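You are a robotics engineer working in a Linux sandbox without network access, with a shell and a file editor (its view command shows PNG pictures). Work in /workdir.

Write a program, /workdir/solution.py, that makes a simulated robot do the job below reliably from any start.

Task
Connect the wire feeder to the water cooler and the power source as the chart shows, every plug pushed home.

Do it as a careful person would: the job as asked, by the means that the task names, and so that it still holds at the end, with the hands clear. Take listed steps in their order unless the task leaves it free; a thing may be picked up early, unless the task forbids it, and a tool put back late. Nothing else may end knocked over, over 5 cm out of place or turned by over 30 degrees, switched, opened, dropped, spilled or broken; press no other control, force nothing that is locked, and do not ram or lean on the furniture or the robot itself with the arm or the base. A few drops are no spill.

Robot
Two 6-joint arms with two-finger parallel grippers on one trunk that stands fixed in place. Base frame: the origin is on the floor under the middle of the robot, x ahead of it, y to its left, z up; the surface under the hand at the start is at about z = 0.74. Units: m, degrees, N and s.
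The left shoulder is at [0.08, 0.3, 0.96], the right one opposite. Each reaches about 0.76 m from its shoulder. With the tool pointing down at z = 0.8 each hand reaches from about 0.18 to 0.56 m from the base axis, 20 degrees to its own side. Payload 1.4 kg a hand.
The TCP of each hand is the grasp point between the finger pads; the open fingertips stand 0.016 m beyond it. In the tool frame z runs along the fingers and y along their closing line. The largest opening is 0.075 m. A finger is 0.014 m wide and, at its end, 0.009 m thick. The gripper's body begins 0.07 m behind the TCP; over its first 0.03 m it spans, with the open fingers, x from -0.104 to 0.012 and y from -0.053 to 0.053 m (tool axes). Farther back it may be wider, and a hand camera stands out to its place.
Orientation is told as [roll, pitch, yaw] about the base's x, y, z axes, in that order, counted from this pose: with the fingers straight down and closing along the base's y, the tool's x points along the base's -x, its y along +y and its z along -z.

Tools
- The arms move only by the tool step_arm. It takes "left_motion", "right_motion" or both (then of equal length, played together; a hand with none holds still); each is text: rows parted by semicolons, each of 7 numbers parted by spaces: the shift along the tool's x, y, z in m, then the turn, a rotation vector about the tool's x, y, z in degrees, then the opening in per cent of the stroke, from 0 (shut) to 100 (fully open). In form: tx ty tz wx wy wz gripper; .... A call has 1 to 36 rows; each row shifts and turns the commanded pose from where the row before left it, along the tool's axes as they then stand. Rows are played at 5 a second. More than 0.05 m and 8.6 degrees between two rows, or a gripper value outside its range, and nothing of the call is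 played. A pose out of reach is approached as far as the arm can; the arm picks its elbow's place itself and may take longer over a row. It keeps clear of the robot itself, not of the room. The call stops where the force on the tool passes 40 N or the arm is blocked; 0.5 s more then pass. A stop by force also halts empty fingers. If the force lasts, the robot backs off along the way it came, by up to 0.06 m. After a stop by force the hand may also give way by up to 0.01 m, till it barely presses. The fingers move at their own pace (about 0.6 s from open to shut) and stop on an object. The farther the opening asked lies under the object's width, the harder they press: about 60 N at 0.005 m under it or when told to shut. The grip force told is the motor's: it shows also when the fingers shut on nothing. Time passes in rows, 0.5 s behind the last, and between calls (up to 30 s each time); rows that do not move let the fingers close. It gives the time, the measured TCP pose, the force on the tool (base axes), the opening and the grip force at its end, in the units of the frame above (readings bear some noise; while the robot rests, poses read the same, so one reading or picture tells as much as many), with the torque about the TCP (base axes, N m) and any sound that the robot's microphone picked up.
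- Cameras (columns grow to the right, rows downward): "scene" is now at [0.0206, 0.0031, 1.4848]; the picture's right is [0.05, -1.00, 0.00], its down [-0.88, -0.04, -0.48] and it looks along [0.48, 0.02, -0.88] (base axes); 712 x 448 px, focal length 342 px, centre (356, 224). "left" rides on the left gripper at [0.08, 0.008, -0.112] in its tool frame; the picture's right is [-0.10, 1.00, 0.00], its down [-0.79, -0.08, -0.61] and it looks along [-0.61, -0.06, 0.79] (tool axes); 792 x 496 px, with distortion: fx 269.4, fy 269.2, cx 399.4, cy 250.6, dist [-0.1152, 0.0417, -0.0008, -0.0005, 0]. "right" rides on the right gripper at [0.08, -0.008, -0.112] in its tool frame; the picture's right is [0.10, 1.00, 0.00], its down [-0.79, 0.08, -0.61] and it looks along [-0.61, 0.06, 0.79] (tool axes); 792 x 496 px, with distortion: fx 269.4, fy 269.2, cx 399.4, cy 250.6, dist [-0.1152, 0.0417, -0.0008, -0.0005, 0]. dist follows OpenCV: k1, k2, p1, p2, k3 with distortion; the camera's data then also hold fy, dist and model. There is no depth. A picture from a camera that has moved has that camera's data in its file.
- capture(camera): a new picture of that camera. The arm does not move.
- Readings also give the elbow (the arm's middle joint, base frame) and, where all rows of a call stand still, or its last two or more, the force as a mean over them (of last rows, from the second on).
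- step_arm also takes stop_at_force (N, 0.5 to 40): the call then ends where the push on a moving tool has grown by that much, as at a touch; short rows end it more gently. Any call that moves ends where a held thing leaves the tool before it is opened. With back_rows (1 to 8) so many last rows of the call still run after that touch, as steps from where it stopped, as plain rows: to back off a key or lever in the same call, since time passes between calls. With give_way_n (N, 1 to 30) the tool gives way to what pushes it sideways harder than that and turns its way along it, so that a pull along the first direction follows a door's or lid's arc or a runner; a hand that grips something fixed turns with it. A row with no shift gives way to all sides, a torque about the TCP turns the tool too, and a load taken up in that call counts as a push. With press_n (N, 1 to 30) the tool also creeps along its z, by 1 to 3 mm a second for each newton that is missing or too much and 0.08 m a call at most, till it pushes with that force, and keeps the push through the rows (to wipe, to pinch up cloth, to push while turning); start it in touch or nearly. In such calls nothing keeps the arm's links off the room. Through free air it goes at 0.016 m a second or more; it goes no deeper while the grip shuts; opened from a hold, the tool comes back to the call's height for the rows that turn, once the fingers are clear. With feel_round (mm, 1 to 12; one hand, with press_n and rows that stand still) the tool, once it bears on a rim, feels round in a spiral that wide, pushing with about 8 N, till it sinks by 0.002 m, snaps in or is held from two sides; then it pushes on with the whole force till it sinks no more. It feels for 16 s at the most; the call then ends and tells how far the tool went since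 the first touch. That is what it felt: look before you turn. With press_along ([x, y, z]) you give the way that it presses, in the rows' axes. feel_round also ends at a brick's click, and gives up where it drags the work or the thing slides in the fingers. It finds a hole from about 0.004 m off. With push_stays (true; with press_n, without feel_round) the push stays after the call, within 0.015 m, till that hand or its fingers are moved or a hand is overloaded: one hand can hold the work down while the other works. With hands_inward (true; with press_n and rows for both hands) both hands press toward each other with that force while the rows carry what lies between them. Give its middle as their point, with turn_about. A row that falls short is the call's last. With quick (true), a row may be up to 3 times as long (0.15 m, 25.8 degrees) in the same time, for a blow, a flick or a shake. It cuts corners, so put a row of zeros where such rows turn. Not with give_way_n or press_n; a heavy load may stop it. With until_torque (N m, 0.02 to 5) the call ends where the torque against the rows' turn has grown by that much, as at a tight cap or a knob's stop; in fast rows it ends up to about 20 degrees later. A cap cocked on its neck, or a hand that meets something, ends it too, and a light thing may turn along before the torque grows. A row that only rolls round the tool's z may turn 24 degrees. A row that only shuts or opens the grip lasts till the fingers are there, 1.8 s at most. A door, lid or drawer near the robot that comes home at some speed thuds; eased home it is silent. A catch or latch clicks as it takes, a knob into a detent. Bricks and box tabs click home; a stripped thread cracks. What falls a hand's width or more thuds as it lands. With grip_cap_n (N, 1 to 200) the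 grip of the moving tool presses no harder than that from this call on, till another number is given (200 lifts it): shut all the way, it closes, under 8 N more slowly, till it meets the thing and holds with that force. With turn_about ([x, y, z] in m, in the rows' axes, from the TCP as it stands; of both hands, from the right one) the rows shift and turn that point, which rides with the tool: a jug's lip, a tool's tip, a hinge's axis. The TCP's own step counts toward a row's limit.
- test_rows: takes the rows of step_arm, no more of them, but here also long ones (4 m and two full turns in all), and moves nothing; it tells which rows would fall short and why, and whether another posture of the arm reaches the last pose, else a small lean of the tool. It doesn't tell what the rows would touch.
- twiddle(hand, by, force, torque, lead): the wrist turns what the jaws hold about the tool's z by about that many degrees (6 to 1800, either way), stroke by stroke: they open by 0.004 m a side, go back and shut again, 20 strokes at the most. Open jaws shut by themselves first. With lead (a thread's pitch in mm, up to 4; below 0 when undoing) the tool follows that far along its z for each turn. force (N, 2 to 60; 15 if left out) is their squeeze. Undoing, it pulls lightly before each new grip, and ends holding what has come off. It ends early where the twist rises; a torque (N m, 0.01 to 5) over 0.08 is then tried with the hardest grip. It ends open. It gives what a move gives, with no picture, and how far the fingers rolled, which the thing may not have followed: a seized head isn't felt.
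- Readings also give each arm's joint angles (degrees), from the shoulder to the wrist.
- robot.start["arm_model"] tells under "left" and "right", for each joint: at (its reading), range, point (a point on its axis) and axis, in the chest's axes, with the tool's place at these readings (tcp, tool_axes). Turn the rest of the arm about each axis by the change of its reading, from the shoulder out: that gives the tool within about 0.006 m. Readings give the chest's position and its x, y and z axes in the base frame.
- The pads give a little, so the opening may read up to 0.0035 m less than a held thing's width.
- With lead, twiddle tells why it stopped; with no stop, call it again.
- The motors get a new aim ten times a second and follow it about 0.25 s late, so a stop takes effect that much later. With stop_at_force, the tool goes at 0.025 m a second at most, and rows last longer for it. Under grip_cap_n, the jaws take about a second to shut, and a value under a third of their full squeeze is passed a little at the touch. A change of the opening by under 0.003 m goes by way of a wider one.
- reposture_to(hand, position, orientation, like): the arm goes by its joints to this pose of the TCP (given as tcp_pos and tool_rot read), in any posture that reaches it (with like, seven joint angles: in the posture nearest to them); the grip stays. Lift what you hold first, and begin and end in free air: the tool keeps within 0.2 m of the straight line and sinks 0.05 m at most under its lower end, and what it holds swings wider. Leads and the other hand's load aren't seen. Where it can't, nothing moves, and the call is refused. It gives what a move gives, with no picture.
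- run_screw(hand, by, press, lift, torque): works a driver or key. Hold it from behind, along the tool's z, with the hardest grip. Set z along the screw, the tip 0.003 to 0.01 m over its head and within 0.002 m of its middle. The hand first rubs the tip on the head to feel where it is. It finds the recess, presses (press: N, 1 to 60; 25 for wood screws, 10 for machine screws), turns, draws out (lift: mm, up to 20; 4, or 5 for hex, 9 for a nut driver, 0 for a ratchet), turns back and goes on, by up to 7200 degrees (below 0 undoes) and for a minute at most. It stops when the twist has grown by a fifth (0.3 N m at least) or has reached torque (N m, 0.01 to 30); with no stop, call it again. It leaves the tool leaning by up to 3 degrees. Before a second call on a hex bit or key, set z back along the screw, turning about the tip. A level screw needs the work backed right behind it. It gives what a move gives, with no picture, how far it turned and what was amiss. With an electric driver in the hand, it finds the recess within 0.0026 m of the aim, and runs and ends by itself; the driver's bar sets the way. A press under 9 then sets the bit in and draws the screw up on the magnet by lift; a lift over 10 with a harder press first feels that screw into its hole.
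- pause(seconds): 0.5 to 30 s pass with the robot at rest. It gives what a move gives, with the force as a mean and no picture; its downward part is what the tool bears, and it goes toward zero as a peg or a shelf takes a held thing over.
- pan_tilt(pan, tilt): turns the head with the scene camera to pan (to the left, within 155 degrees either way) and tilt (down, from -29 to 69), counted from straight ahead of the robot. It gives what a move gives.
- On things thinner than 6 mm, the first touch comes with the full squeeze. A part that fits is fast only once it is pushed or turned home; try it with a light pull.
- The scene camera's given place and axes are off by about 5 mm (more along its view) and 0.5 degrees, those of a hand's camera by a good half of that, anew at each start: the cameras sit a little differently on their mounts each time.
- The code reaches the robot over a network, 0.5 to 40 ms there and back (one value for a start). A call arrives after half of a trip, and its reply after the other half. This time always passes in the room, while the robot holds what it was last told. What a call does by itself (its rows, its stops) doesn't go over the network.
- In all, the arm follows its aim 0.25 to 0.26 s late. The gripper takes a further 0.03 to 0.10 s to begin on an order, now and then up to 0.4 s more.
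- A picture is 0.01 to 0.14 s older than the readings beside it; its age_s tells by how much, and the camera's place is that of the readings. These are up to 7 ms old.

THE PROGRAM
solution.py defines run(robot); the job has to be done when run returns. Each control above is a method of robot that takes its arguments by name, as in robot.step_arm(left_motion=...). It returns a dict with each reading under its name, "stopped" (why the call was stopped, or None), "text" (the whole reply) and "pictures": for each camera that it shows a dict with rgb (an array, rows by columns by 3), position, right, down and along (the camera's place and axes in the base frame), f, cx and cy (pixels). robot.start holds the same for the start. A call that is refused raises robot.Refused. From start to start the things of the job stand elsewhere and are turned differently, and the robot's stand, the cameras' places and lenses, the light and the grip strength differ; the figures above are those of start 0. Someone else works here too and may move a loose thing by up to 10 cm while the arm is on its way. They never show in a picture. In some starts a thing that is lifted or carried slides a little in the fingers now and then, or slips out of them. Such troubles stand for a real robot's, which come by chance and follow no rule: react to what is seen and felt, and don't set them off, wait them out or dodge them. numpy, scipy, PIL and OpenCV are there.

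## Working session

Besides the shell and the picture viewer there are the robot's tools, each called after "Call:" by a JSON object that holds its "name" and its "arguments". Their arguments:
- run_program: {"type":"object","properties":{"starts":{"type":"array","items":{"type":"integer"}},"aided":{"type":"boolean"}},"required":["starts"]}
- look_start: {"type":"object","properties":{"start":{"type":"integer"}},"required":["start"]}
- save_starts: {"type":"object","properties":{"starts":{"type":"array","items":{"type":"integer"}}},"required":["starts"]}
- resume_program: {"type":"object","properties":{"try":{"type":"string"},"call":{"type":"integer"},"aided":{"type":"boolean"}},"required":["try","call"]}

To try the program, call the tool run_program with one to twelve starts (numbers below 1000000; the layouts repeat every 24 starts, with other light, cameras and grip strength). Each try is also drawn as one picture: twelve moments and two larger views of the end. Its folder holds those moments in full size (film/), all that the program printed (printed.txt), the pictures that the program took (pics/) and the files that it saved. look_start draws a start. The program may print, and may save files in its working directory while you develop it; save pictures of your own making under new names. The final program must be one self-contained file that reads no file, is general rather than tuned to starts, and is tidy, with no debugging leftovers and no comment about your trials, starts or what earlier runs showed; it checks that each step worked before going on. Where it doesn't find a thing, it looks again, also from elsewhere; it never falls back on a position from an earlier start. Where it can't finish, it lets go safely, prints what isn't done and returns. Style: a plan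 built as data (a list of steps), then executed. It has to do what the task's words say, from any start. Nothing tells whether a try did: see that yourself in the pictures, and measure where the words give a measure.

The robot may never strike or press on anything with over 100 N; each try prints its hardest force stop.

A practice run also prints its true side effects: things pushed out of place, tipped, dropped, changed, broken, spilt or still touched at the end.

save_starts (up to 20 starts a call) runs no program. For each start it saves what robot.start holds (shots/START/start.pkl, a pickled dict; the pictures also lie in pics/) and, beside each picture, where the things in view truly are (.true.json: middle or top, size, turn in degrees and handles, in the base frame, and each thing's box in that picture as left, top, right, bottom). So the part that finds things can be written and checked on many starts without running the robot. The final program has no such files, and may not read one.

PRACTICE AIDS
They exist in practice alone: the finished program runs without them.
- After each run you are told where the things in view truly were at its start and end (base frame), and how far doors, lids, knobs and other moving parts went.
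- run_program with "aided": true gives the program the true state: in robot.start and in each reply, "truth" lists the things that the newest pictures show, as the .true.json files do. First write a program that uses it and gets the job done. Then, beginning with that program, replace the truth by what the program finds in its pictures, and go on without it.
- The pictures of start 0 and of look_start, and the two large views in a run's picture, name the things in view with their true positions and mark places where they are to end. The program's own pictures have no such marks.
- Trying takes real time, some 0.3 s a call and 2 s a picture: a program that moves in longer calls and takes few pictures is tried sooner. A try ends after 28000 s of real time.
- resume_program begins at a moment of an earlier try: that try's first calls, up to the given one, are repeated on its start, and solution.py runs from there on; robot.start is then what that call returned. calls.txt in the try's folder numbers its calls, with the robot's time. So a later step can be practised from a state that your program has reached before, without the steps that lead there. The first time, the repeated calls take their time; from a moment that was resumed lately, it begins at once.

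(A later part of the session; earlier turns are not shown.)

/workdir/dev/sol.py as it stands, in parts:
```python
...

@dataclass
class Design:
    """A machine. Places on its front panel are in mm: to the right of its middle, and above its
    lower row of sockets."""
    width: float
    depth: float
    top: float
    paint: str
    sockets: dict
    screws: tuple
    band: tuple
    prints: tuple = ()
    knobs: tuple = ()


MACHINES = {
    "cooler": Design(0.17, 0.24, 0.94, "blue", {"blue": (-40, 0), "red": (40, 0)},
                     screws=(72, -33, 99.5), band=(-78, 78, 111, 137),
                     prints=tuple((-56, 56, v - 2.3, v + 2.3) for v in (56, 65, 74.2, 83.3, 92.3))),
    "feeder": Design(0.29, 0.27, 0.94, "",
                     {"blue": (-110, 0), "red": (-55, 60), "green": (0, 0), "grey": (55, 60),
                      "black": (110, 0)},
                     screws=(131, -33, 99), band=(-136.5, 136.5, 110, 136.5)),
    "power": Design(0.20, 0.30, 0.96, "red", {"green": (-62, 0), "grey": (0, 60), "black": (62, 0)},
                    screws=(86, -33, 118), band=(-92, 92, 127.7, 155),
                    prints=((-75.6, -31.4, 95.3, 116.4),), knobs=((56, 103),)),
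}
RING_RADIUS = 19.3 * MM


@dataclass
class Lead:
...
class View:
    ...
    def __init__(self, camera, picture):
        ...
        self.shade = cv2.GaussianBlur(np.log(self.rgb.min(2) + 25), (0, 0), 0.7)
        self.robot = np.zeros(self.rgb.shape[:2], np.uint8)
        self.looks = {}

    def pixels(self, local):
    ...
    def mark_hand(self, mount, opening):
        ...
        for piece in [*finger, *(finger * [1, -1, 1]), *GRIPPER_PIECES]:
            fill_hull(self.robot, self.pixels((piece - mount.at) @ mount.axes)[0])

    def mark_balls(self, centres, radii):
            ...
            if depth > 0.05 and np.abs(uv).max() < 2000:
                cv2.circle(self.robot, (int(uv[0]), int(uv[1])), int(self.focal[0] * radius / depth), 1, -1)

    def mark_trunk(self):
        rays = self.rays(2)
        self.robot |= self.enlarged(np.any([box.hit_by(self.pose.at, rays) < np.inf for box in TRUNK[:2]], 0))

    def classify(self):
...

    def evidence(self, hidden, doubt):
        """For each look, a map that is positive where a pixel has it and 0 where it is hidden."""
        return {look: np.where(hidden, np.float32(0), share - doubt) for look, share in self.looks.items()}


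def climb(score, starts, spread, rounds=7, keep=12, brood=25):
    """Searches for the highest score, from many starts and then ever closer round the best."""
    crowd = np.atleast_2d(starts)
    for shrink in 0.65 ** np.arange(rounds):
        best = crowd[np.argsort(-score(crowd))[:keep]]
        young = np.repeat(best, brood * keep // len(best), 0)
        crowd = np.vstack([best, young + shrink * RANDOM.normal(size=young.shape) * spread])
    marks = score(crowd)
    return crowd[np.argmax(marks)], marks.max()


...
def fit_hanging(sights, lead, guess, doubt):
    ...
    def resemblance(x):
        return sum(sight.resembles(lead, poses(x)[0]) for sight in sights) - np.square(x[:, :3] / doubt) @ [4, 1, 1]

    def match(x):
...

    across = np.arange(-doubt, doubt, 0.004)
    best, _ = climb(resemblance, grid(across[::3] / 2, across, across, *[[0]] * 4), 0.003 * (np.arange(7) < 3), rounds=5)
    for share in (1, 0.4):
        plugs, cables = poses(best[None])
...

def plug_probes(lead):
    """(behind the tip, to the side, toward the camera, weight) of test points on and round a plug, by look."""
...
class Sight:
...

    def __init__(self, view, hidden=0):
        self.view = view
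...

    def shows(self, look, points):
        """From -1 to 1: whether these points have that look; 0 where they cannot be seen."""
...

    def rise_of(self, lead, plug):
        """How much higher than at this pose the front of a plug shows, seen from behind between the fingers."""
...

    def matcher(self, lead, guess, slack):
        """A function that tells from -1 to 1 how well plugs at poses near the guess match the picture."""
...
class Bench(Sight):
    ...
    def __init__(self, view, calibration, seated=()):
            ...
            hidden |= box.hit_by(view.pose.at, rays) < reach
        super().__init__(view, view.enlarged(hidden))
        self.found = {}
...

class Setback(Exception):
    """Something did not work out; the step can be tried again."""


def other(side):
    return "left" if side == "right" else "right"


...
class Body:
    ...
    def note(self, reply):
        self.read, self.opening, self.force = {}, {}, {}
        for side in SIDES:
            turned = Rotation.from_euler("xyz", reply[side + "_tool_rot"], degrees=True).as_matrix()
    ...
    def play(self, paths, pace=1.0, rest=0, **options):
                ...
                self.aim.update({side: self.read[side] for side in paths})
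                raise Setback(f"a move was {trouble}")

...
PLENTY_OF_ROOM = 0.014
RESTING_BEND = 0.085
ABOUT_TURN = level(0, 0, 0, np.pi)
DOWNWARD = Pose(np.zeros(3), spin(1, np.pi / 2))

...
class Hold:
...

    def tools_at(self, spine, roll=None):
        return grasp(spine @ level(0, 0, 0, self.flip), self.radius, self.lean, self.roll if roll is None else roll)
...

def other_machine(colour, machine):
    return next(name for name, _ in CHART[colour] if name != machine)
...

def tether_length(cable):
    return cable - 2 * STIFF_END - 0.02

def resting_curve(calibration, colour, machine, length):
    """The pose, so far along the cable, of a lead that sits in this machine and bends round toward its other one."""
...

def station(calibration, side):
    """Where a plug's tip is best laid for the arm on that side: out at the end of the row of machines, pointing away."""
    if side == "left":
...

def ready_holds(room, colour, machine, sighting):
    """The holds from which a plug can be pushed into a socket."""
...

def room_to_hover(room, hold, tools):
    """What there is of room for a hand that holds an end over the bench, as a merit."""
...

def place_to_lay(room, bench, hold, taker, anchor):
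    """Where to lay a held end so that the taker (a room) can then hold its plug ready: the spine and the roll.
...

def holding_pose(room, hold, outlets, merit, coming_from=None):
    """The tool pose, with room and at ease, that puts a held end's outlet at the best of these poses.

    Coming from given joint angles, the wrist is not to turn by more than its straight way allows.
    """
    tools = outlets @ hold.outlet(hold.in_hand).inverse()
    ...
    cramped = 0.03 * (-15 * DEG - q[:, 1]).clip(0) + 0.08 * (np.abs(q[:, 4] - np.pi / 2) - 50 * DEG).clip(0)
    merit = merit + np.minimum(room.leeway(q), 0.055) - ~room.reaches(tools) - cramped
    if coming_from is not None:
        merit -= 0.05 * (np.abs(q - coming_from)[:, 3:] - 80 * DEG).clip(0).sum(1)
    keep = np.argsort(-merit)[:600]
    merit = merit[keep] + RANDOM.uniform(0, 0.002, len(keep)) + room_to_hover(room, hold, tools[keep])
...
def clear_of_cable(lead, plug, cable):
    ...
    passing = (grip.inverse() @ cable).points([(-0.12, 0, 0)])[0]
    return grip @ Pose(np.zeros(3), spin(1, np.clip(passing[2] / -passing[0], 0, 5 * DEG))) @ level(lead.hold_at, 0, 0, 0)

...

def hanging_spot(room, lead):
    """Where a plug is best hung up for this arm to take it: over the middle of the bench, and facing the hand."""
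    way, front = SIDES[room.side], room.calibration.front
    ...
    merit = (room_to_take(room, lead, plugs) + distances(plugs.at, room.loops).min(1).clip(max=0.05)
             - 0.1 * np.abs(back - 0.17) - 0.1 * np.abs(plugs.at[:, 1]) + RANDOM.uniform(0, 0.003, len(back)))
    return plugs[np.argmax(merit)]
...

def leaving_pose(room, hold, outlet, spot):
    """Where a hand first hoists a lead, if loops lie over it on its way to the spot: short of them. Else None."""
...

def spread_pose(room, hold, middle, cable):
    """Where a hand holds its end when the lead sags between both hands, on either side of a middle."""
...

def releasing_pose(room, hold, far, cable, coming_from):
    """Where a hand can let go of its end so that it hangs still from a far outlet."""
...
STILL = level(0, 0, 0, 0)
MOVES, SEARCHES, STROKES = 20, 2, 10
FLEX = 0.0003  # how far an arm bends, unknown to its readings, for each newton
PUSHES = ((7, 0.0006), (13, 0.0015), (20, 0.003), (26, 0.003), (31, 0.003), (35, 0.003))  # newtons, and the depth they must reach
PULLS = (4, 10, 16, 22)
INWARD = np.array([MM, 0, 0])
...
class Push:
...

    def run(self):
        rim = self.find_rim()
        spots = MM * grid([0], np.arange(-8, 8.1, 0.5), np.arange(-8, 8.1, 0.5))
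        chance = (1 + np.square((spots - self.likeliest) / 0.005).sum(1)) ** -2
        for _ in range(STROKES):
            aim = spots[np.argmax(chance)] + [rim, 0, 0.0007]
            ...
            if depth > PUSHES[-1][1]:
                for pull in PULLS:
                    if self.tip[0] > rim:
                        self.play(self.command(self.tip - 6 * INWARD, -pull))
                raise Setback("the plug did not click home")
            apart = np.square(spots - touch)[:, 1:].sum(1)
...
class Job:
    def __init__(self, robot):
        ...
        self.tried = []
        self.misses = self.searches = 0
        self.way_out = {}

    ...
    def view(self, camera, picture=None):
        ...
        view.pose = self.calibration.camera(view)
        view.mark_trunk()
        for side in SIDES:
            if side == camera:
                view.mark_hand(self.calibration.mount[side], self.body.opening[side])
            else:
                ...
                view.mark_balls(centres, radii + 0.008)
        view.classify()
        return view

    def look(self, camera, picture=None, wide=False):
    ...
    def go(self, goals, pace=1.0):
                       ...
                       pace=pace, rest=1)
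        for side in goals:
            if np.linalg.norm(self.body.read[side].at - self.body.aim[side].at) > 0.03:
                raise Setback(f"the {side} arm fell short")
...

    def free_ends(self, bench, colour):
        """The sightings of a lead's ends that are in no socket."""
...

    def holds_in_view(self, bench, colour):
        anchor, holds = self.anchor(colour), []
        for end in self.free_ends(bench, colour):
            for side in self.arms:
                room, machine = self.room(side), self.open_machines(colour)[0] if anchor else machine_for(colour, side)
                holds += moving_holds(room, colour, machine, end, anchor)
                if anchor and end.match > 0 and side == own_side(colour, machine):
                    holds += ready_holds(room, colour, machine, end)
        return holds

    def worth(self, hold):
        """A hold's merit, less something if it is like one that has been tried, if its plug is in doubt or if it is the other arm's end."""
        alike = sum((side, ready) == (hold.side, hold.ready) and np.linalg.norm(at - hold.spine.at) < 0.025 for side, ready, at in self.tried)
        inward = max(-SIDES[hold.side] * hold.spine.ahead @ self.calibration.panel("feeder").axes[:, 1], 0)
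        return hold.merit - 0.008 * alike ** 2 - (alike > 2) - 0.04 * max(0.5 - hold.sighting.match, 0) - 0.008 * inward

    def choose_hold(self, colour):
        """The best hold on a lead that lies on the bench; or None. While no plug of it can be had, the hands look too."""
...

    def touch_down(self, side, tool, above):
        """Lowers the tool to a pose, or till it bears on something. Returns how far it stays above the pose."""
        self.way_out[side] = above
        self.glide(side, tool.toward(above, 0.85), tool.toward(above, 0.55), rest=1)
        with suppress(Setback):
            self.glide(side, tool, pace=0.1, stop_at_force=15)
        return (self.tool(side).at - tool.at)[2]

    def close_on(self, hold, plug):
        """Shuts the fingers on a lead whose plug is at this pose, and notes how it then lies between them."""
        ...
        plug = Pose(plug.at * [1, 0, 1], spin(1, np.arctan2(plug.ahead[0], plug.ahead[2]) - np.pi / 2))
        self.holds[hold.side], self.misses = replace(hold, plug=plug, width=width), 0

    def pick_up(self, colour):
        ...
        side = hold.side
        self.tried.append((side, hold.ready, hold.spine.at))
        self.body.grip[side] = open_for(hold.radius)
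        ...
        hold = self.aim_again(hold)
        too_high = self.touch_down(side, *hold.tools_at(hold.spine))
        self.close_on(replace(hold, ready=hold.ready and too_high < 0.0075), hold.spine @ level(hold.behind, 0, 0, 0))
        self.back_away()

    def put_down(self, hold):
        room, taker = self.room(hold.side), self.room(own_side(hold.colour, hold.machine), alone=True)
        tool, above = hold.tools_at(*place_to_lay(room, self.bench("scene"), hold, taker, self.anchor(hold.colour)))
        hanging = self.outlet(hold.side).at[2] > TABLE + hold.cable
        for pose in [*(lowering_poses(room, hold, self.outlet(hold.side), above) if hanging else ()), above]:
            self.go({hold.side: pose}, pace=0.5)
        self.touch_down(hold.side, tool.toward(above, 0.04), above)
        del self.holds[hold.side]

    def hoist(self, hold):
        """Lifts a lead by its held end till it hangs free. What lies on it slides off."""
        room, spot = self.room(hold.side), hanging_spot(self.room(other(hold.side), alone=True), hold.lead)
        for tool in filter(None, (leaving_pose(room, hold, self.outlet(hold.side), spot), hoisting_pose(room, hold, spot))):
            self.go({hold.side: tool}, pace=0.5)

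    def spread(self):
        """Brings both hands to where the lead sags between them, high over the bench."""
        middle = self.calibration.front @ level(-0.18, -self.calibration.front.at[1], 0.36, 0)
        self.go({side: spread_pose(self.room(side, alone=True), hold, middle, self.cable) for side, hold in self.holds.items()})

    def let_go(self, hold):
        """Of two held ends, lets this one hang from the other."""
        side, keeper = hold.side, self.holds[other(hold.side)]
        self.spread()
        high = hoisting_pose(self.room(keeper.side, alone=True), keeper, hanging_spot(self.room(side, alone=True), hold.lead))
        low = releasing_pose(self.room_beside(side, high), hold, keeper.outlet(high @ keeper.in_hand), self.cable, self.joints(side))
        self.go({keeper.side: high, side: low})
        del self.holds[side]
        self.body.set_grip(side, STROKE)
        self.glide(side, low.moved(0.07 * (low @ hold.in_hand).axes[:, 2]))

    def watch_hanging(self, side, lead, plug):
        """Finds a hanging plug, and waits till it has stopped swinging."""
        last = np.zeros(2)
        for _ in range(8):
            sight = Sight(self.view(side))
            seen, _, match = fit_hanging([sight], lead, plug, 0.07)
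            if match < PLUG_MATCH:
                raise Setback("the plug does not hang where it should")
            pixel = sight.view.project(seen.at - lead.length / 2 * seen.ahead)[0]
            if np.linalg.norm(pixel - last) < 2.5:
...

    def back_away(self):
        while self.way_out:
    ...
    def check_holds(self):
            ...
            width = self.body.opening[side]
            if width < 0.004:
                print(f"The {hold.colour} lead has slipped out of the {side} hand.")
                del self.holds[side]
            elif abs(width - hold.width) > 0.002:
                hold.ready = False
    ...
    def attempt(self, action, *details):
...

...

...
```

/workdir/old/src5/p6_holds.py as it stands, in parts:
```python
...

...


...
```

```bash
cd /workdir/dev; cat > gb.py <<'E'
import sys; sys.path.insert(0,'/workdir/dev')
import pickle,glob
from sol import *
from hk import rd,rows
out=[]
for d in sorted(glob.glob('/workdir/runs/03[0-9]_start*')+glob.glob('/workdir/runs/02[89]_start*')):
    log=pickle.load(open(d+'/log.pkl','rb')); prev=None
    for n,name,kw,r in log:
        if name=='step_arm' and prev and 'left_motion' in kw and 'right_motion' in kw:
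            R={s:rows(rd(prev,s),kw[s+'_motion']) for s in SIDES}
            Q={s:np.array([backward(s,t) for t in R[s]]) for s in SIDES}
            B=[arm_balls(s,Q[s],0.02) for s in SIDES]; g=gap_between(*B)
            ap=np.linalg.norm(B[0][0][:,:,None]-B[1][0][:,None],axis=-1)-B[0][1][:,None]-B[1][1]; k=np.unravel_index(ap.argmin(),ap.shape)
            short=max(np.linalg.norm(R[s][-1].at-rd(r,s).at) for s in SIDES)
            e=[arm_balls(s,backward(s,rd(r,s)),0.02) for s in SIDES]; ae=np.linalg.norm(e[0][0][:,None]-e[1][0][None],axis=-1)-e[0][1][:,None]-e[1][1]
            out.append((ap.min(),g.min(),d[-11:],n,k,len(g),short,ae.min(),np.unravel_index(ae.argmin(),ae.shape)))
        if 'left_tcp_pos' in r: prev=r
out.sort()
for o in out[:22]+[o for o in out[22:] if o[6]>0.025]: print('%.3f %.3f'%o[:2],o[2],o[3],[int(x) for x in o[4]],o[5],'short %.3f end %.3f'%o[6:8],[int(x) for x in o[8]])
print(len(out),len(arm_balls('left',PARKED,0.02)[1]),FINGER_COUNT,len(GRIPPER_BALLS),len(WRIST_BALLS))
E
python3 gb.py
```

```text
0.026 0.011 030_start10 646 [0, 41, 44] 12 short 0.033 end 0.183 [44, 44]
0.030 -0.000 030_start10 649 [0, 40, 44] 18 short 0.031 end 0.183 [44, 44]
0.030 0.000 029_start20 64 [5, 58, 44] 37 short 0.353 end 0.072 [58, 44]
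0.034 0.008 030_start10 676 [5, 26, 51] 22 short 0.002 end 0.181 [44, 44]
0.034 0.008 030_start10 652 [0, 41, 44] 17 short 0.003 end 0.186 [44, 44]
0.035 0.006 030_start10 621 [0, 41, 44] 19 short 0.031 end 0.180 [44, 44]
0.035 0.029 030_start10 781 [8, 54, 25] 17 short 0.007 end 0.097 [55, 58]
0.038 0.008 030_start10 624 [0, 44, 44] 18 short 0.003 end 0.182 [44, 44]
0.039 0.011 029_start20 62 [6, 59, 44] 37 short 0.357 end 0.081 [59, 44]
0.043 0.020 029_start20 58 [30, 55, 25] 37 short 0.263 end 0.168 [58, 63]
0.047 0.017 030_start22 37 [11, 44, 10] 25 short 0.023 end 0.075 [41, 53]
0.047 0.020 /028_start5 247 [0, 53, 51] 20 short 0.006 end 0.057 [58, 63]
0.047 0.019 /030_start2 767 [11, 35, 44] 20 short 0.026 end 0.091 [54, 44]
0.048 0.022 /028_start5 246 [16, 53, 51] 18 short 0.002 end 0.047 [53, 51]
0.049 0.019 029_start20 60 [30, 54, 44] 37 short 0.350 end 0.087 [59, 44]
0.049 0.031 /029_start5 248 [13, 54, 25] 20 short 0.003 end 0.100 [53, 52]
0.050 0.020 /029_start3 34 [7, 54, 44] 21 short 0.016 end 0.161 [63, 59]
0.051 0.021 /028_start5 39 [10, 54, 44] 21 short 0.010 end 0.121 [64, 59]
0.051 0.021 /029_start3 155 [9, 58, 44] 21 short 0.004 end 0.084 [53, 52]
0.051 0.030 /029_start3 138 [6, 54, 25] 20 short 0.008 end 0.128 [63, 59]
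0.051 0.021 /028_start5 54 [10, 58, 44] 22 short 0.007 end 0.117 [53, 52]
0.051 0.021 /029_start5 229 [9, 58, 44] 19 short 0.005 end 0.118 [63, 59]
0.055 0.028 /029_start1 155 [0, 53, 52] 21 short 0.029 end 0.147 [21, 44]
0.055 0.045 030_start10 645 [20, 41, 63] 22 short 0.213 end 0.026 [41, 44]
0.068 0.038 /029_start1 42 [6, 44, 44] 19 short 0.026 end 0.172 [64, 59]
0.070 0.040 030_start10 618 [5, 44, 44] 20 short 0.032 end 0.181 [44, 44]
0.071 0.041 030_start10 643 [5, 44, 44] 19 short 0.032 end 0.181 [44, 44]
0.072 0.042 030_start10 673 [5, 44, 44] 19 short 0.032 end 0.184 [44, 44]
0.081 0.053 029_start20 63 [0, 59, 44] 5 short 0.030 end 0.079 [58, 44]
0.082 0.058 030_start10 675 [9, 22, 51] 16 short 0.136 end 0.038 [44, 44]
0.087 0.061 029_start20 61 [0, 59, 44] 7 short 0.073 end 0.089 [59, 44]
0.088 0.058 030_start10 648 [12, 44, 44] 18 short 0.200 end 0.030 [40, 44]
0.093 0.063 030_start10 623 [9, 44, 44] 16 short 0.147 end 0.038 [44, 44]
0.105 0.075 030_start10 620 [11, 44, 44] 17 short 0.199 end 0.035 [41, 44]
0.105 0.075 030_start10 651 [10, 44, 44] 16 short 0.198 end 0.034 [41, 44]
0.109 0.085 /029_start1 59 [2, 53, 51] 14 short 0.025 end 0.130 [54, 59]
0.114 0.089 /028_start5 168 [11, 53, 51] 15 short 0.077 end 0.082 [47, 56]
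0.117 0.097 029_start20 59 [7, 58, 63] 17 short 0.118 end 0.114 [58, 63]
0.133 0.126 /030_start5 59 [12, 54, 59] 14 short 0.028 end 0.125 [54, 59]
0.133 0.122 030_start20 70 [12, 54, 59] 14 short 0.032 end 0.113 [54, 59]
0.135 0.105 /030_start4 58 [0, 44, 44] 14 short 0.026 end 0.164 [54, 59]
0.135 0.120 030_start20 95 [12, 54, 59] 14 short 0.030 end 0.123 [54, 59]
0.181 0.151 030_start10 619 [0, 44, 44] 5 short 0.030 end 0.185 [44, 44]
0.181 0.151 030_start10 644 [0, 44, 44] 5 short 0.027 end 0.189 [44, 44]
0.183 0.153 030_start10 647 [0, 44, 44] 4 short 0.029 end 0.187 [44, 44]
0.183 0.153 030_start10 650 [0, 44, 44] 5 short 0.028 end 0.190 [44, 44]
207 69 22 23 15
```

```bash
cd /workdir/dev; cat > lg.py <<'E'
from fv import *
import harness as H
for run in ('030_start10','030_start2','030_start22'):
    job,_=H.load(sorted(glob.glob(f'/workdir/runs/{run}/snap_*push.pkl'))[0]); job.seated=[]
    print(run,job.calibration.front.at,job.calibration.front.heading/DEG)
    for c,lead in LEADS.items():
        for m,_ in CHART[c]:
            room=job.room(own_side(c,m),alone=True); o=[]
            for t in (-6,-3,0,3,6,9):
                g=level(lead.hold_at,0,0,0); held=nominal_plug(lead)@g.inverse()@Pose(np.zeros(3),spin(1,-t*DEG))@g
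                mo,gap=plugging_pose(room,lead,job.calibration.socket(m,c),held); o.append('%d/r%d'%(gap*1e3,np.arcsin(mo.axes[2,1])/DEG))
            print('  ',c,m,o)
E
python3 lg.py
```

```text
030_start10 [ 0.5395 -0.0675  0.795 ] 0.2948072513898323
   blue feeder ['20/r0', '14/r0', '8/r0', '2/r0', '-2/r0', '-8/r0']
   blue cooler ['20/r0', '14/r0', '8/r0', '12/r-50', '8/r-50', '4/r-50']
   red feeder ['23/r0', '22/r0', '17/r0', '13/r0', '8/r0', '4/r0']
   red cooler ['20/r0', '14/r0', '8/r0', '2/r0', '-2/r0', '-8/r0']
   green feeder ['20/r0', '14/r0', '8/r0', '2/r0', '-2/r0', '-8/r0']
   green power ['17/r0', '14/r0', '8/r0', '2/r0', '-2/r0', '-8/r0']
   grey feeder ['20/r0', '20/r0', '16/r0', '12/r-5', '5/r-10', '2/r-10']
   grey power ['8/r0', '10/r-5', '8/r-5', '2/r0', '-2/r0', '-8/r0']
   black feeder ['20/r-10', '15/r-14', '9/r-14', '4/r-20', '-1/r-20', '-6/r-25']
   black power ['12/r35', '9/r35', '7/r35', '7/r45', '10/r50', '7/r50']
030_start2 [ 0.4825 -0.1152  0.795 ] 0.049224211902573436
   blue feeder ['20/r0', '14/r0', '8/r0', '2/r0', '-2/r0', '-8/r0']
   blue cooler ['20/r0', '14/r0', '8/r0', '12/r-50', '8/r-50', '4/r-50']
   red feeder ['23/r0', '22/r0', '17/r0', '13/r0', '8/r0', '4/r0']
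   red cooler ['20/r0', '14/r0', '8/r0', '2/r0', '-2/r0', '-8/r0']
   green feeder ['20/r0', '14/r0', '8/r0', '2/r0', '-2/r0', '-8/r0']
   green power ['20/r0', '14/r0', '8/r0', '2/r0', '-2/r0', '-8/r0']
   grey feeder ['20/r0', '20/r0', '16/r0', '12/r-5', '7/r-5', '2/r-10']
   grey power ['8/r0', '10/r-5', '8/r-5', '2/r0', '-2/r0', '-8/r0']
   black feeder ['20/r-10', '15/r-10', '9/r-14', '4/r-14', '-1/r-20', '-6/r-20']
   black power ['12/r35', '9/r35', '7/r35', '7/r45', '10/r50', '7/r50']
030_start22 [0.4208 0.0466 0.795 ] -3.254250601782238
   blue feeder ['7/r5', '14/r10', '8/r10', '2/r5', '-2/r0', '-8/r5']
   blue cooler ['7/r0', '14/r0', '8/r0', '12/r-50', '8/r-50', '4/r-50']
   red feeder ['23/r0', '22/r0', '17/r0', '13/r0', '8/r0', '4/r0']
   red cooler ['10/r0', '14/r0', '8/r0', '12/r50', '8/r50', '4/r50']
   green feeder ['20/r0', '14/r0', '8/r0', '2/r0', '-2/r0', '-8/r0']
   green power ['20/r0', '14/r0', '8/r0', '2/r0', '-2/r0', '-8/r0']
   grey feeder ['20/r0', '20/r0', '16/r0', '12/r0', '7/r0', '3/r0']
   grey power ['8/r0', '10/r-5', '8/r-5', '2/r0', '-2/r0', '-8/r0']
   black feeder ['20/r0', '15/r0', '9/r0', '4/r0', '-1/r0', '-6/r0']
   black power ['9/r-39', '9/r35', '7/r35', '7/r45', '10/r50', '7/r50']
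```

```bash
cd /workdir; cat dev/ed.py; cat > /tmp/e1.py <<'E'
import sys; sys.path.insert(0,'/workdir/dev'); from ed import Ed
# ---- p2: trunk mask kept apart
e=Ed('p2')
e.sub('''        self.robot = np.zeros(self.rgb.shape[:2], np.uint8)
        self.looks = {}
''','''        self.robot = self.limbs = np.zeros(self.rgb.shape[:2], np.uint8)
        self.looks = {}
''')
e.sub("            fill_hull(self.robot, self.pixels((piece","            fill_hull(self.limbs, self.pixels((piece")
e.sub("cv2.circle(self.robot,","cv2.circle(self.limbs,")
e.sub('''    def mark_trunk(self):
        rays = self.rays(2)
        self.robot |= self.enlarged(np.any([box.hit_by(self.pose.at, rays) < np.inf for box in TRUNK[:2]], 0))
''','''    def mark_trunk(self):
        rays = self.rays(2)
        self.robot = self.limbs | self.enlarged(np.any([box.hit_by(self.pose.at, rays) < np.inf for box in TRUNK[:2]], 0))
''')
e.sub('''    def evidence(self, hidden, doubt):
        """For each look, a map that is positive where a pixel has it and 0 where it is hidden."""
        return {look: np.where(hidden, np.float32(0), share - doubt) for look, share in self.looks.items()}
''','''    def evidence(self, hidden, doubt):
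        """For each look, a map that is positive where a pixel has it and 0 where it is hidden."""
        return {look: np.where(hidden, np.float32(0), share - doubt) for look, share in self.looks.items()}

    def evidence_aloft(self):
        """The same for what hangs in the air, where one side of a thing is in shadow and a glare pales the other."""
        looks, colours = self.looks, ("red", "green", "blue")
        pale = 1 - np.max([looks[look] for look in ("wood", "brass", *colours)], 0)
        disc = cv2.getStructuringElement(cv2.MORPH_ELLIPSE, (11, 11))
        shares = dict(looks, light=looks["neutral"], dark=np.maximum(looks["dark"], 0.7 * looks["neutral"]))
        for look in colours:
            shares[look] = np.maximum(looks[look], 0.7 * np.minimum(pale + looks[look], cv2.dilate(looks[look], disc)))
        return {look: np.where(self.limbs if look in (*colours, "brass") else self.robot, np.float32(0), share - 0.5)
                for look, share in shares.items()}
''')
# ---- p4
e=Ed('p4')
e.cut('''    def __init__(self, view, hidden=0):''','''    def shows(self, look, points):''','''    def __init__(self, view, evidence=None):
        self.view = view
        self.evidence = evidence or view.evidence_aloft()

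''')
e.cut('''    def rise_of(self, lead, plug):''','''    def matcher(self, lead, guess, slack):''','')
e.sub("        super().__init__(view, view.enlarged(hidden))","        super().__init__(view, view.evidence(view.robot | view.enlarged(hidden), 0.5))")
e.sub('''def plug_probes(lead):''','''def rise_of(view, lead, plug):
    """How much farther along its z than at this pose the front of a held plug shows, seen from behind against a blank panel."""
    rises, around = np.arange(0.014, -0.012, -0.0002), np.linspace(-24, 24, 9) * DEG
    rim = np.column_stack([np.full(9, -lead.body[0]), lead.radius * np.sin(around), lead.radius * np.cos(around)])
    colours = np.log(sample(view.rgb, view.project(plug.points(rim + rises[:, None, None] * UP))[0]).mean(1) + 25)
    change = np.abs(colours[6:] - colours[:-6]).max(1)
    outermost = np.argmax(change > min(0.09, 0.9 * change.max()))
    return rises[outermost + np.argmax(change[outermost:outermost + 9]) + 3]


def plug_probes(lead):''')
e.sub('''    across = np.arange(-doubt, doubt, 0.004)
    best, _ = climb(resemblance, grid(across[::3] / 2, across, across, *[[0]] * 4), 0.003 * (np.arange(7) < 3), rounds=5)
''','''    across = np.arange(-doubt, doubt, max(0.004, doubt / 20))
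    best, _ = climb(resemblance, grid(across[::2] * 0.6, across, across, *[[0]] * 4), spread * (np.arange(7) < 5), rounds=5)
''')
e.sub('''np.square(x[:, :3] / doubt) @ [4, 1, 1]
''','''np.square(x[:, :3] / doubt) @ [3, 1, 1]
''')
E
python3 /tmp/e1.py; grep -n "def cut" -A8 dev/ed.py
```

```text
import glob
class Ed:
    def __init__(s,p): s.p=p if '/' in p else glob.glob(f'/workdir/src/{p}_*.py')[0]; s.s=open(s.p).read()
    def sub(s,a,b):
        assert s.s.count(a)==1,(a,s.s.count(a)); s.s=s.s.replace(a,b); s.save()
    def cut(s,a,b,new):
        i=s.s.index(a); j=s.s.index(b,i) if b else len(s.s); s.s=s.s[:i]+new+s.s[j:]; s.save()
    def save(s): open(s.p,'w').write(s.s)
6:    def cut(s,a,b,new):
7-        i=s.s.index(a); j=s.s.index(b,i) if b else len(s.s); s.s=s.s[:i]+new+s.s[j:]; s.save()
8-    def save(s): open(s.p,'w').write(s.s)
```

```bash
cd /workdir; cat > /tmp/e2.py <<'E'
import sys; sys.path.insert(0,'/workdir/dev'); from ed import Ed
e=Ed('p6')
e.sub('''RESTING_BEND = 0.085
ABOUT_TURN = level(0, 0, 0, np.pi)
''','''HIGH_MIDDLE = np.array([0.29, 0.0, 1.155])  # where a lead is held between both hands, over everything
''')
e.cut('''@dataclass
class Hold:''','''    def tools_at(self, spine, roll=None):''','''@dataclass
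class Hold:
    """A way to hold one end of a lead, so far behind the plug's tip: ready for a socket, or just so as to move it.

    The spine is the pose on the lead between the fingers, with x toward the tip. The hand faces the same way unless it is
    flipped. The cable is what there is of it between the hold and the lead's other plug. The plug is in the tool's frame.
    """
    side: str
    colour: str
    behind: float
    radius: float
    lean: float
    flip: float = 0.0
    roll: float = 0.0
    cable: float = CABLE_LENGTH
    sighting: Sighting = None
    spine: Pose = None
    merit: float = 0.0
    ready: bool = False
    plug: Pose = None
    width: float = 0.0

    @property
    def lead(self):
        return LEADS[self.colour]

    @property
    def machine(self):
        return machine_for(self.colour, self.side)

''')
e.cut('''def other_machine(colour, machine):''','''def tether_length(cable):''','''def ready_hold(side, colour):
    lead = LEADS[colour]
    return Hold(side, colour, lead.hold_at, lead.radius, lead.lean, ready=True)


def machine_for(colour, side):
    """Each hand serves that one of a lead's two machines which stands more to its side."""
    machines = [name for name in MACHINES if name in dict(CHART[colour])]
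    return machines[side == "right"]


''')
e.cut('''def resting_curve(''','''def station(calibration, side):''','')
e.sub('''    """Where a plug's tip is best laid for the arm on that side: out at the end of the row of machines, pointing away."""''',
      '''    """Where a plug's tip is best laid by the arm on that side: out at the end of the row of machines, pointing away."""''')
e.cut('''def ready_holds(room''','''def room_to_hover(''','''def moving_holds(room, colour, sighting):
    """The holds for hoisting a lead or for laying its end elsewhere."""
    lead = LEADS[colour]
    on_body = sighting.behind < lead.body[1] - 0.004
    usable = np.flatnonzero(sighting.shown & (on_body | (sighting.behind > lead.length + 0.015)))
    usable = np.r_[usable[:10], usable[10:24:2]]
    index, flip, lean, roll = grid(usable, (0, np.pi), np.arange(-20, 41, 20) * DEG, np.arange(-30, 31, 15) * DEG).T
    index = index.astype(int)
    spine, behind = sighting.spine[index], sighting.behind[index]
    radius = np.where(on_body, lead.radius, lead.cable_radius)[index]
    tools = grasp(spine @ level(0, 0, 0, flip), radius, lean, roll)
    gap = room_to_grasp(room, tools, radius)
    under_loop = np.minimum.accumulate(room.across_to_loops(sighting.spine, [0, 0.03]))[index] < 0.012
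    merit = (gap - 0.03 * roll ** 2 - 0.005 * np.abs(roll) - 0.002 * np.abs(lean) - 0.05 * behind - 0.1 * (behind - 0.14).clip(0)
             - 0.015 * under_loop - crowding(room, sighting.bench, lead, spine, radius, tools[0]))
    pinches = on_body[index] | (np.abs(roll) < 20 * DEG)
    cable = CABLE_LENGTH - (behind - lead.length).clip(0)
    return [Hold(room.side, colour, behind[i], radius[i], lean[i], flip[i], roll[i], cable[i], sighting, spine[i], merit[i])
            for i in np.flatnonzero(pinches & (gap > ENOUGH_ROOM))]


''')
e.cut('''def place_to_lay(room''','''def holding_pose(''','''def place_to_lay(room, bench, hold, wanted):
    """The spine and the roll for laying a held end down where there is room, as near as may be to a wanted spine."""
    calibration = room.calibration
    dx, dy, swing = grid(np.arange(-0.3, 0.081, 0.02), np.arange(-0.16, 0.161, 0.02), np.arange(-60, 61, 10) * DEG).T
    spines = level(*wanted.at[:2], TABLE + hold.radius, wanted.heading) @ level(dx, dy, 0, swing)
    plugs = spines @ level(min(hold.behind, 0.2), 0, 0, 0)
    roll, ease = room.least_turn((0, -20, 20), lambda roll: hold.tools_at(spines, roll)[0])
    merit = (-0.06 * np.abs(dx) - 0.04 * np.abs(dy) - 0.012 * np.abs(swing) + ease
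             - 0.4 * (off_the_bench(calibration, plugs.at) + off_the_bench(calibration, spines.at))
             - 0.6 * (0.035 - room.across_to_loops(plugs, np.arange(-0.12, 0.01, 0.03))).clip(0))
    keep = np.argsort(0.012 * RANDOM.uniform(size=len(merit)) - merit)[:600]
    spines, plugs, roll = spines[keep], plugs[keep], roll[keep]
    merit = (merit[keep] + room_to_lay(room, bench, hold, spines, roll)
             - 0.02 * bench.clutter(hold.lead, plugs, grid(np.arange(-0.16, 0.01, 0.02), np.arange(-0.03, 0.031, 0.006))))
    best = np.argmax(merit)
    if merit[best] < -0.5:
        raise Setback("there is no place to lay it down")
    return spines[best], roll[best]


''')
e.sub('''    merit = merit + np.minimum(room.leeway(q), 0.055) - ~room.reaches(tools) - cramped
''','''    merit = merit + np.minimum(room.leeway(q), 0.055) - ~room.reaches(tools) - cramped
    if hold.ready:
        merit += 0.06 * outlets.axes[:, 2, 2].clip(max=0)
''')
e.sub('''    Coming from given joint angles, the wrist is not to turn by more than its straight way allows.
''','''    A ready hold's camera is beside the cable, which is to droop away from it. Coming from given joint angles, the wrist is
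    not to turn by more than its straight way allows.
''')
e.sub('''np.clip(passing[2] / -passing[0], 0, 5 * DEG)''','''np.clip(passing[2] / -passing[0], 0, 3 * DEG)''')
e.sub('''def hanging_spot(room, lead):
    """Where a plug is best hung up for this arm to take it: over the middle of the bench, and facing the hand."""''',
'''def hanging_spot(room, lead, misses):
    """Where a plug is best hung up for this arm to take it: over the middle of the bench, and facing the hand.

    After each miss it is another place.
    """''')
e.sub('''             - 0.1 * np.abs(back - 0.17) - 0.1 * np.abs(plugs.at[:, 1]) + RANDOM.uniform(0, 0.003, len(back)))''',
'''             - 0.1 * np.abs(back - 0.16) - 0.1 * np.abs(plugs.at[:, 1]) + RANDOM.uniform(0, 0.003 + 0.01 * misses, len(back)))''')
e.sub('''def leaving_pose(room, hold, outlet, spot):''','''def shifted_pose(room, hold, outlet, shift):
    """Where a hand holds its end so that the hanging lead is shifted by so much, or by as much as can be."""
    steps = grid(np.linspace(0, 1, 6), np.linspace(0, 1, 6), np.arange(-20, 21, 10) * DEG)
    shifts = steps[:, [0, 0, 1]] * shift
    outlets = Pose(outlet.at + shifts, spin(2, steps[:, 2]) @ outlet.axes)
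    return holding_pose(room, hold, outlets, -0.5 * np.linalg.norm((shift - shifts) * [1, 1, 0.5], axis=1) - 0.05 * np.abs(steps[:, 2]))


def leaving_pose(room, hold, outlet, spot):''')
e.cut('''def spread_pose(''','''def releasing_pose(''','''def spread_pose(room, hold, cable):
    """Where a hand holds its end when the lead sags between both hands."""
    inward = np.array([0, -SIDES[hold.side], 0])
    outlets = attitudes((0, 20, 40)).moved(HIGH_MIDDLE - 0.38 * cable * inward)
    return holding_pose(room, hold, outlets, 0.04 * outlets.ahead @ unit(inward - 0.4 * UP))


''')
e.sub('''def room_to_hover(room, hold, tools):''','''def raised(lead, plug, rise):
    """A held plug's pose after its front has been seen to be so much higher. That is part sliding and part tipping."""
    tilt = turn_vector(nominal_plug(lead).axes.T @ plug.axes)[1]
    return plug.nudged([0, 0, 1.3 * rise, 0, np.clip(tilt - rise / 0.08, -3 * DEG, 6 * DEG) - tilt, 0])


def room_to_hover(room, hold, tools):''')

e=Ed('p5')
e.sub('''class Setback(Exception):
    """Something did not work out; the step can be tried again."""
''','''class Setback(Exception):
    """Something did not work out; the step can be tried again."""


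class Snag(Setback):
    """A move was stopped."""
''')
e.sub('''                raise Setback(f"a move was {trouble}")''','''                raise Snag(f"a move was {trouble}")''')

e=Ed('p7')
e.sub("MOVES, SEARCHES, STROKES = 20, 2, 10","MOVES, SEARCHES, STROKES = 20, 2, 12")
e.sub("PULLS = (4, 10, 16, 22)","PULLS = (4, 10, 16, 21, 26, 30, 34, 37)")
e.sub('''    def run(self):
        rim = self.find_rim()
        spots = MM * grid([0], np.arange(-8, 8.1, 0.5), np.arange(-8, 8.1, 0.5))
        chance = (1 + np.square((spots - self.likeliest) / 0.005).sum(1)) ** -2
''','''    def pull(self, rim):
        """Pulls ever harder till the plug is out of the hole. Returns whether it is."""
        for force in PULLS:
            if self.tip[0] + FLEX * force > rim:
                self.play(self.command(self.tip - 3 * INWARD, -force), self.command(self.tip - 4 * INWARD, -force))
        return self.tip[0] < rim + 0.004

    def run(self):
        rim = self.find_rim()
        spots = MM * grid([0], np.arange(-8, 8.1, 0.5), np.arange(-10, 10.1, 0.5))
        chance = (1 + np.square((spots - self.likeliest) / [1, 0.004, 0.006]).sum(1)) ** -2
''')
e.sub('''                for pull in PULLS:
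                    if self.tip[0] > rim:
                        self.play(self.command(self.tip - 6 * INWARD, -pull))
''','''                self.pull(rim)
''')
e.sub('''        self.misses = self.searches = 0
''','''        self.misses = self.searches = self.snags = 0
''')
e.sub('''        view.mark_trunk()
        for side in SIDES:''','''        for side in SIDES:''')
e.sub('''        view.classify()
        return view
''','''        view.mark_trunk()
        view.classify()
        return view
''')
e.sub('''        for side in goals:
            if np.linalg.norm(self.body.read[side].at - self.body.aim[side].at) > 0.03:''','''        for side in goals:
            if np.linalg.norm(self.body.read[side].at - self.body.aim[side].at) > 0.025 + 0.015 * len(goals):''')
e.cut('''    def free_ends(self, bench, colour):''','''    def choose_hold(self, colour):''','''    def holds_in_view(self, bench, colour):
        lead = LEADS[colour]
        ends = bench.ends(lead)
        if len(ends) < 2:
            ends += [lost for lost in bench.lost_ends(lead) if all(np.linalg.norm(lost.plug.at - end.plug.at) > 0.2 for end in ends)]
        return [hold for end in ends[:2] for side in self.arms for hold in moving_holds(self.room(side), colour, end)]

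    def worth(self, hold):
        """A hold's merit, less something if it is like one that has been tried, if its plug is in doubt or if it is the other arm's end."""
        alike = sum(side == hold.side and np.linalg.norm(at - hold.spine.at) < 0.025 for side, at in self.tried)
        inward = max(-SIDES[hold.side] * hold.spine.ahead @ self.calibration.panel("feeder").axes[:, 1], 0)
        return hold.merit - 0.008 * alike * (1 + alike) - (alike > 2) - 0.04 * max(0.5 - hold.sighting.match, 0) - 0.008 * inward

''')
e.cut('''    def touch_down(self, side, tool, above):''','''    def close_on(self, hold, plug):''','''    def touch_down(self, side, tool, above):
        """Lowers the tool to a pose, or till it bears on something."""
        self.way_out[side] = above
        self.glide(side, tool.toward(above, 0.85), tool.toward(above, 0.55), rest=1)
        with suppress(Snag):
            self.glide(side, tool, pace=0.1, stop_at_force=15)

''')
e.sub('''        self.holds[hold.side], self.misses = replace(hold, plug=plug, width=width), 0
''','''        self.holds[hold.side] = replace(hold, plug=plug, width=width)
        self.misses = self.snags = 0
''')
e.sub('''        self.tried.append((side, hold.ready, hold.spine.at))''','''        self.tried.append((side, hold.spine.at))''')
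e.sub('''        too_high = self.touch_down(side, *hold.tools_at(hold.spine))
        self.close_on(replace(hold, ready=hold.ready and too_high < 0.0075), hold.spine @ level(hold.behind, 0, 0, 0))
''','''        self.touch_down(side, *hold.tools_at(hold.spine))
        self.close_on(hold, hold.spine @ level(hold.behind, 0, 0, 0))
''')
e.cut('''    def put_down(self, hold):''','''    def back_away(self):''','''    def put_down(self, hold):
        """Lays a held end on the bench: right there if the lead's other plug is seated, else out to the side."""
        side, room = hold.side, self.room(hold.side)
        wanted = self.tool(side) @ hold.in_hand
        if not self.anchor(hold.colour):
            wanted = station(self.calibration, side) @ level(-hold.behind, 0, 0, 0)
        tool, above = hold.tools_at(*place_to_lay(room, self.bench("scene"), hold, wanted))
        hanging = self.outlet(side).at[2] > TABLE + hold.cable
        for pose in [*(lowering_poses(room, hold, self.outlet(side), above) if hanging else ()), above]:
            self.go({side: pose}, pace=0.5)
        self.touch_down(side, tool.toward(above, 0.04), above)
        del self.holds[side]

    def hoist(self, hold):
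        """Lifts a lead by its held end till it hangs free. What lies on it slides off."""
        room, outlet = self.room(hold.side), self.outlet(hold.side)
        spot = hanging_spot(self.room(other(hold.side), alone=True), hold.lead, self.misses)
        self.misses += 1
        leaving = outlet.at[2] < TABLE + hold.cable and not hold.ready and leaving_pose(room, hold, outlet, spot)
        for tool in filter(None, (leaving, hoisting_pose(room, hold, spot))):
            self.go({hold.side: tool}, pace=0.5)

    def spread(self):
        """Brings both hands to where the lead sags between them, high over the bench."""
        self.go({side: spread_pose(self.room(side, alone=True), hold, self.cable) for side, hold in self.holds.items()})

    def let_go(self, hold):
        """Of two held ends, lets this one hang from the other."""
        side, keeper = hold.side, self.holds[other(hold.side)]
        self.spread()
        high = hoisting_pose(self.room(keeper.side, alone=True), keeper, hanging_spot(self.room(side, alone=True), hold.lead, 0))
        low = releasing_pose(self.room_beside(side, high), hold, keeper.outlet(high @ keeper.in_hand), self.cable, self.joints(side))
        self.go({keeper.side: high, side: low})
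        del self.holds[side]
        self.body.set_grip(side, STROKE)
        self.glide(side, low.moved(0.07 * (low @ hold.in_hand).axes[:, 2]))

    def watch_hanging(self, side, lead, expected):
        """Finds a hanging plug, and waits till it has stopped swinging."""
        last, seen = np.zeros(2), expected
        for _ in range(8):
            sight = Sight(self.view(side))
            seen, _, match = fit_hanging([sight], lead, Pose(seen.at, expected.axes), 0.07)
            if match < 2 * PLUG_MATCH:
                seen, _, match = max((seen, _, match), fit_hanging([sight], lead, expected, 0.18), key=lambda fit: fit[2])
            if match < PLUG_MATCH:
                raise Setback("the plug does not hang where it should")
            pixel = sight.view.project(seen.at - lead.length / 2 * seen.ahead)[0]
            if np.linalg.norm(pixel - last) < 2.5:
                break
            last = pixel
            self.body.wait(1.5)
        return seen

    def find_hanging(self, far):
        """Brings the free hand up to the plug that hangs from this hold. One that a kink keeps aside is brought over first."""
        side, lead = other(far.side), far.lead
        self.body.grip[side] = STROKE
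        expected = facing(self.room(side), lead, self.hanging(far.side)[-1])
        self.go({side: taking_poses(lead, expected)[0]})
        seen = self.watch_hanging(side, lead, expected)
        if np.linalg.norm(seen.at - expected.at) > 0.05:
            outlet = self.outlet(far.side)
            self.go({far.side: shifted_pose(self.room(far.side), far, outlet, expected.at - seen.at)}, pace=0.3)
            seen = self.watch_hanging(side, lead, expected.moved(seen.at - expected.at + self.outlet(far.side).at - outlet.at))
        return facing(self.room(side), lead, seen)

    def take_hanging(self, far):
        """Takes the plug that hangs from the other hand's hold, ready for its socket, after a look at it from three sides."""
        side, lead, sights = other(far.side), far.lead, []
        plug = self.find_hanging(far)
        self.way_out[side], *lookouts, _ = taking_poses(lead, plug)
        for tool in lookouts:
            self.glide(side, tool, pace=0.7, rest=1)
            sights.append(Sight(self.look(side)))
        plug, cable, match = fit_hanging(sights, lead, plug, 0.025)
        if match < PLUG_MATCH:
            raise Setback("the plug does not hang still")
        self.settle(side, taking_poses(lead, clear_of_cable(lead, plug, cable))[-1])
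        self.close_on(ready_hold(side, far.colour), plug)
        far.cable -= np.clip((plug.at - self.hanging(far.side).at[-1])[2] - 0.02, 0, 0.1)

    def mouth(self, hold):
        """The socket for a held plug, rolled to suit the hand."""
        return plugging_pose(self.room(hold.side, alone=True), hold.lead, self.calibration.socket(hold.machine, hold.colour), hold.plug)[0]

    def plug_in(self, hold):
        """Takes a held plug to its socket, with the other end following if that is held too, and pushes it home."""
        side, partner, mouth = hold.side, self.holds.get(other(hold.side)), self.mouth(hold)
        panel = self.calibration.panel(hold.machine)
        toward_middle = np.copysign(1, (panel.at - mouth.at) @ panel.axes[:, 1] + 0.01 * SIDES[side]) * panel.axes[:, 1]
        goals = {side: mouth.moved(0.004 * UP - 0.028 * mouth.ahead + 0.038 * toward_middle) @ hold.plug.inverse()}
        if partner:
            goals[partner.side] = following_pose(self.room_beside(partner.side, goals[side]), partner,
                                                 socket_outlet(self.calibration, hold.colour, hold.machine))
            self.spread()
        self.go(goals)
        hold.ready = False
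        rise = rise_of(self.look(side), hold.lead, self.tool(side) @ hold.plug)
        if abs(self.body.opening[side] - hold.width) > 0.002 or abs(rise) > 0.009:
            raise Setback("the plug has slid in the fingers")
        hold.plug = raised(hold.lead, hold.plug, rise)
        self.way_out[side] = self.mouth(hold).moved(-0.028 * mouth.ahead) @ hold.plug.inverse()
        self.glide(side, self.way_out[side], rest=1)
        self.look(side)
        mouth = self.mouth(hold)
        Push(self, side, mouth, hold.plug).run()
        self.seated.append((hold.colour, hold.machine))
        del self.holds[side]
        self.way_out[side] = self.tool(side).moved(0.035 * mouth.axes[:, 2] - 0.02 * mouth.ahead)

    def unplug(self, colour):
        """Draws a lead's only seated plug out again, so that the other one can be taken afresh."""
        side = next(side for side in SIDES if (colour, machine_for(colour, side)) in self.seated)
        hold, partner = replace(ready_hold(side, colour), plug=nominal_plug(LEADS[colour])), self.holds.get(other(side))

        def poses():
            mouth = self.mouth(hold)
            plug = mouth.moved(hold.lead.pin * mouth.ahead)
            return mouth, plug, plug.moved(0.04 * mouth.axes[:, 2] - 0.02 * mouth.ahead) @ hold.plug.inverse()

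        with self.overlooking(colour):
            above = poses()[2]
        if partner:
            self.go({partner.side: following_pose(self.room_beside(partner.side, above), partner, self.anchor(colour))})
        self.body.grip[side] = open_for(hold.radius)
        self.go({side: above})
        self.look(side)
        with self.overlooking(colour):
            mouth, plug, self.way_out[side] = poses()
        self.settle(side, plug @ hold.plug.inverse())
        self.close_on(hold, plug)
        if not Push(self, side, mouth, self.holds[side].plug).pull(0):
            del self.holds[side]
            raise Setback("the plug does not come out")
        self.seated.remove((colour, hold.machine))
        self.way_out[side] = mouth.moved(-0.03 * mouth.ahead) @ self.holds[side].plug.inverse()

''')
e.sub('''            if width < 0.004:
                print(f"The {hold.colour} lead has slipped out of the {side} hand.")
                del self.holds[side]
''','''            if width < 0.004 or self.snags > 2:
                print(f"The {hold.colour} lead {'is caught' if self.snags > 2 else 'has slipped'}, and the {side} hand gives it up.")
                del self.holds[side]
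''')
e.sub('''            print(f"Setback: {setback}")
        self.free_hands()''','''            print(f"Setback: {setback}")
            self.snags += isinstance(setback, Snag)
        self.free_hands()''')
e.cut('''    def next_move(self, colour):''','''    def lay_all_down(self):''','''    def next_move(self, colour):
        """Does the next thing toward seating a lead. Both plugs are taken ready first, so that neither end falls off the bench."""
        holds = sorted(self.holds.values(), key=lambda hold: (hold.ready, hold.machine != "feeder"))
        if len(holds) == len(self.open_machines(colour)) and holds[0].ready:
            self.plug_in(holds[0])
        elif self.anchor(colour):
            self.unplug(colour)
        elif not holds:
            self.pick_up(colour)
        elif len(holds) == 2:
            self.let_go(holds[0])
            self.take_hanging(holds[1])
        elif self.misses > 3:
            self.put_down(holds[0])
        else:
            self.hoist(holds[0])
            self.take_hanging(holds[0])

''')
E
python3 /tmp/e2.py
```

```text
(no output)
```

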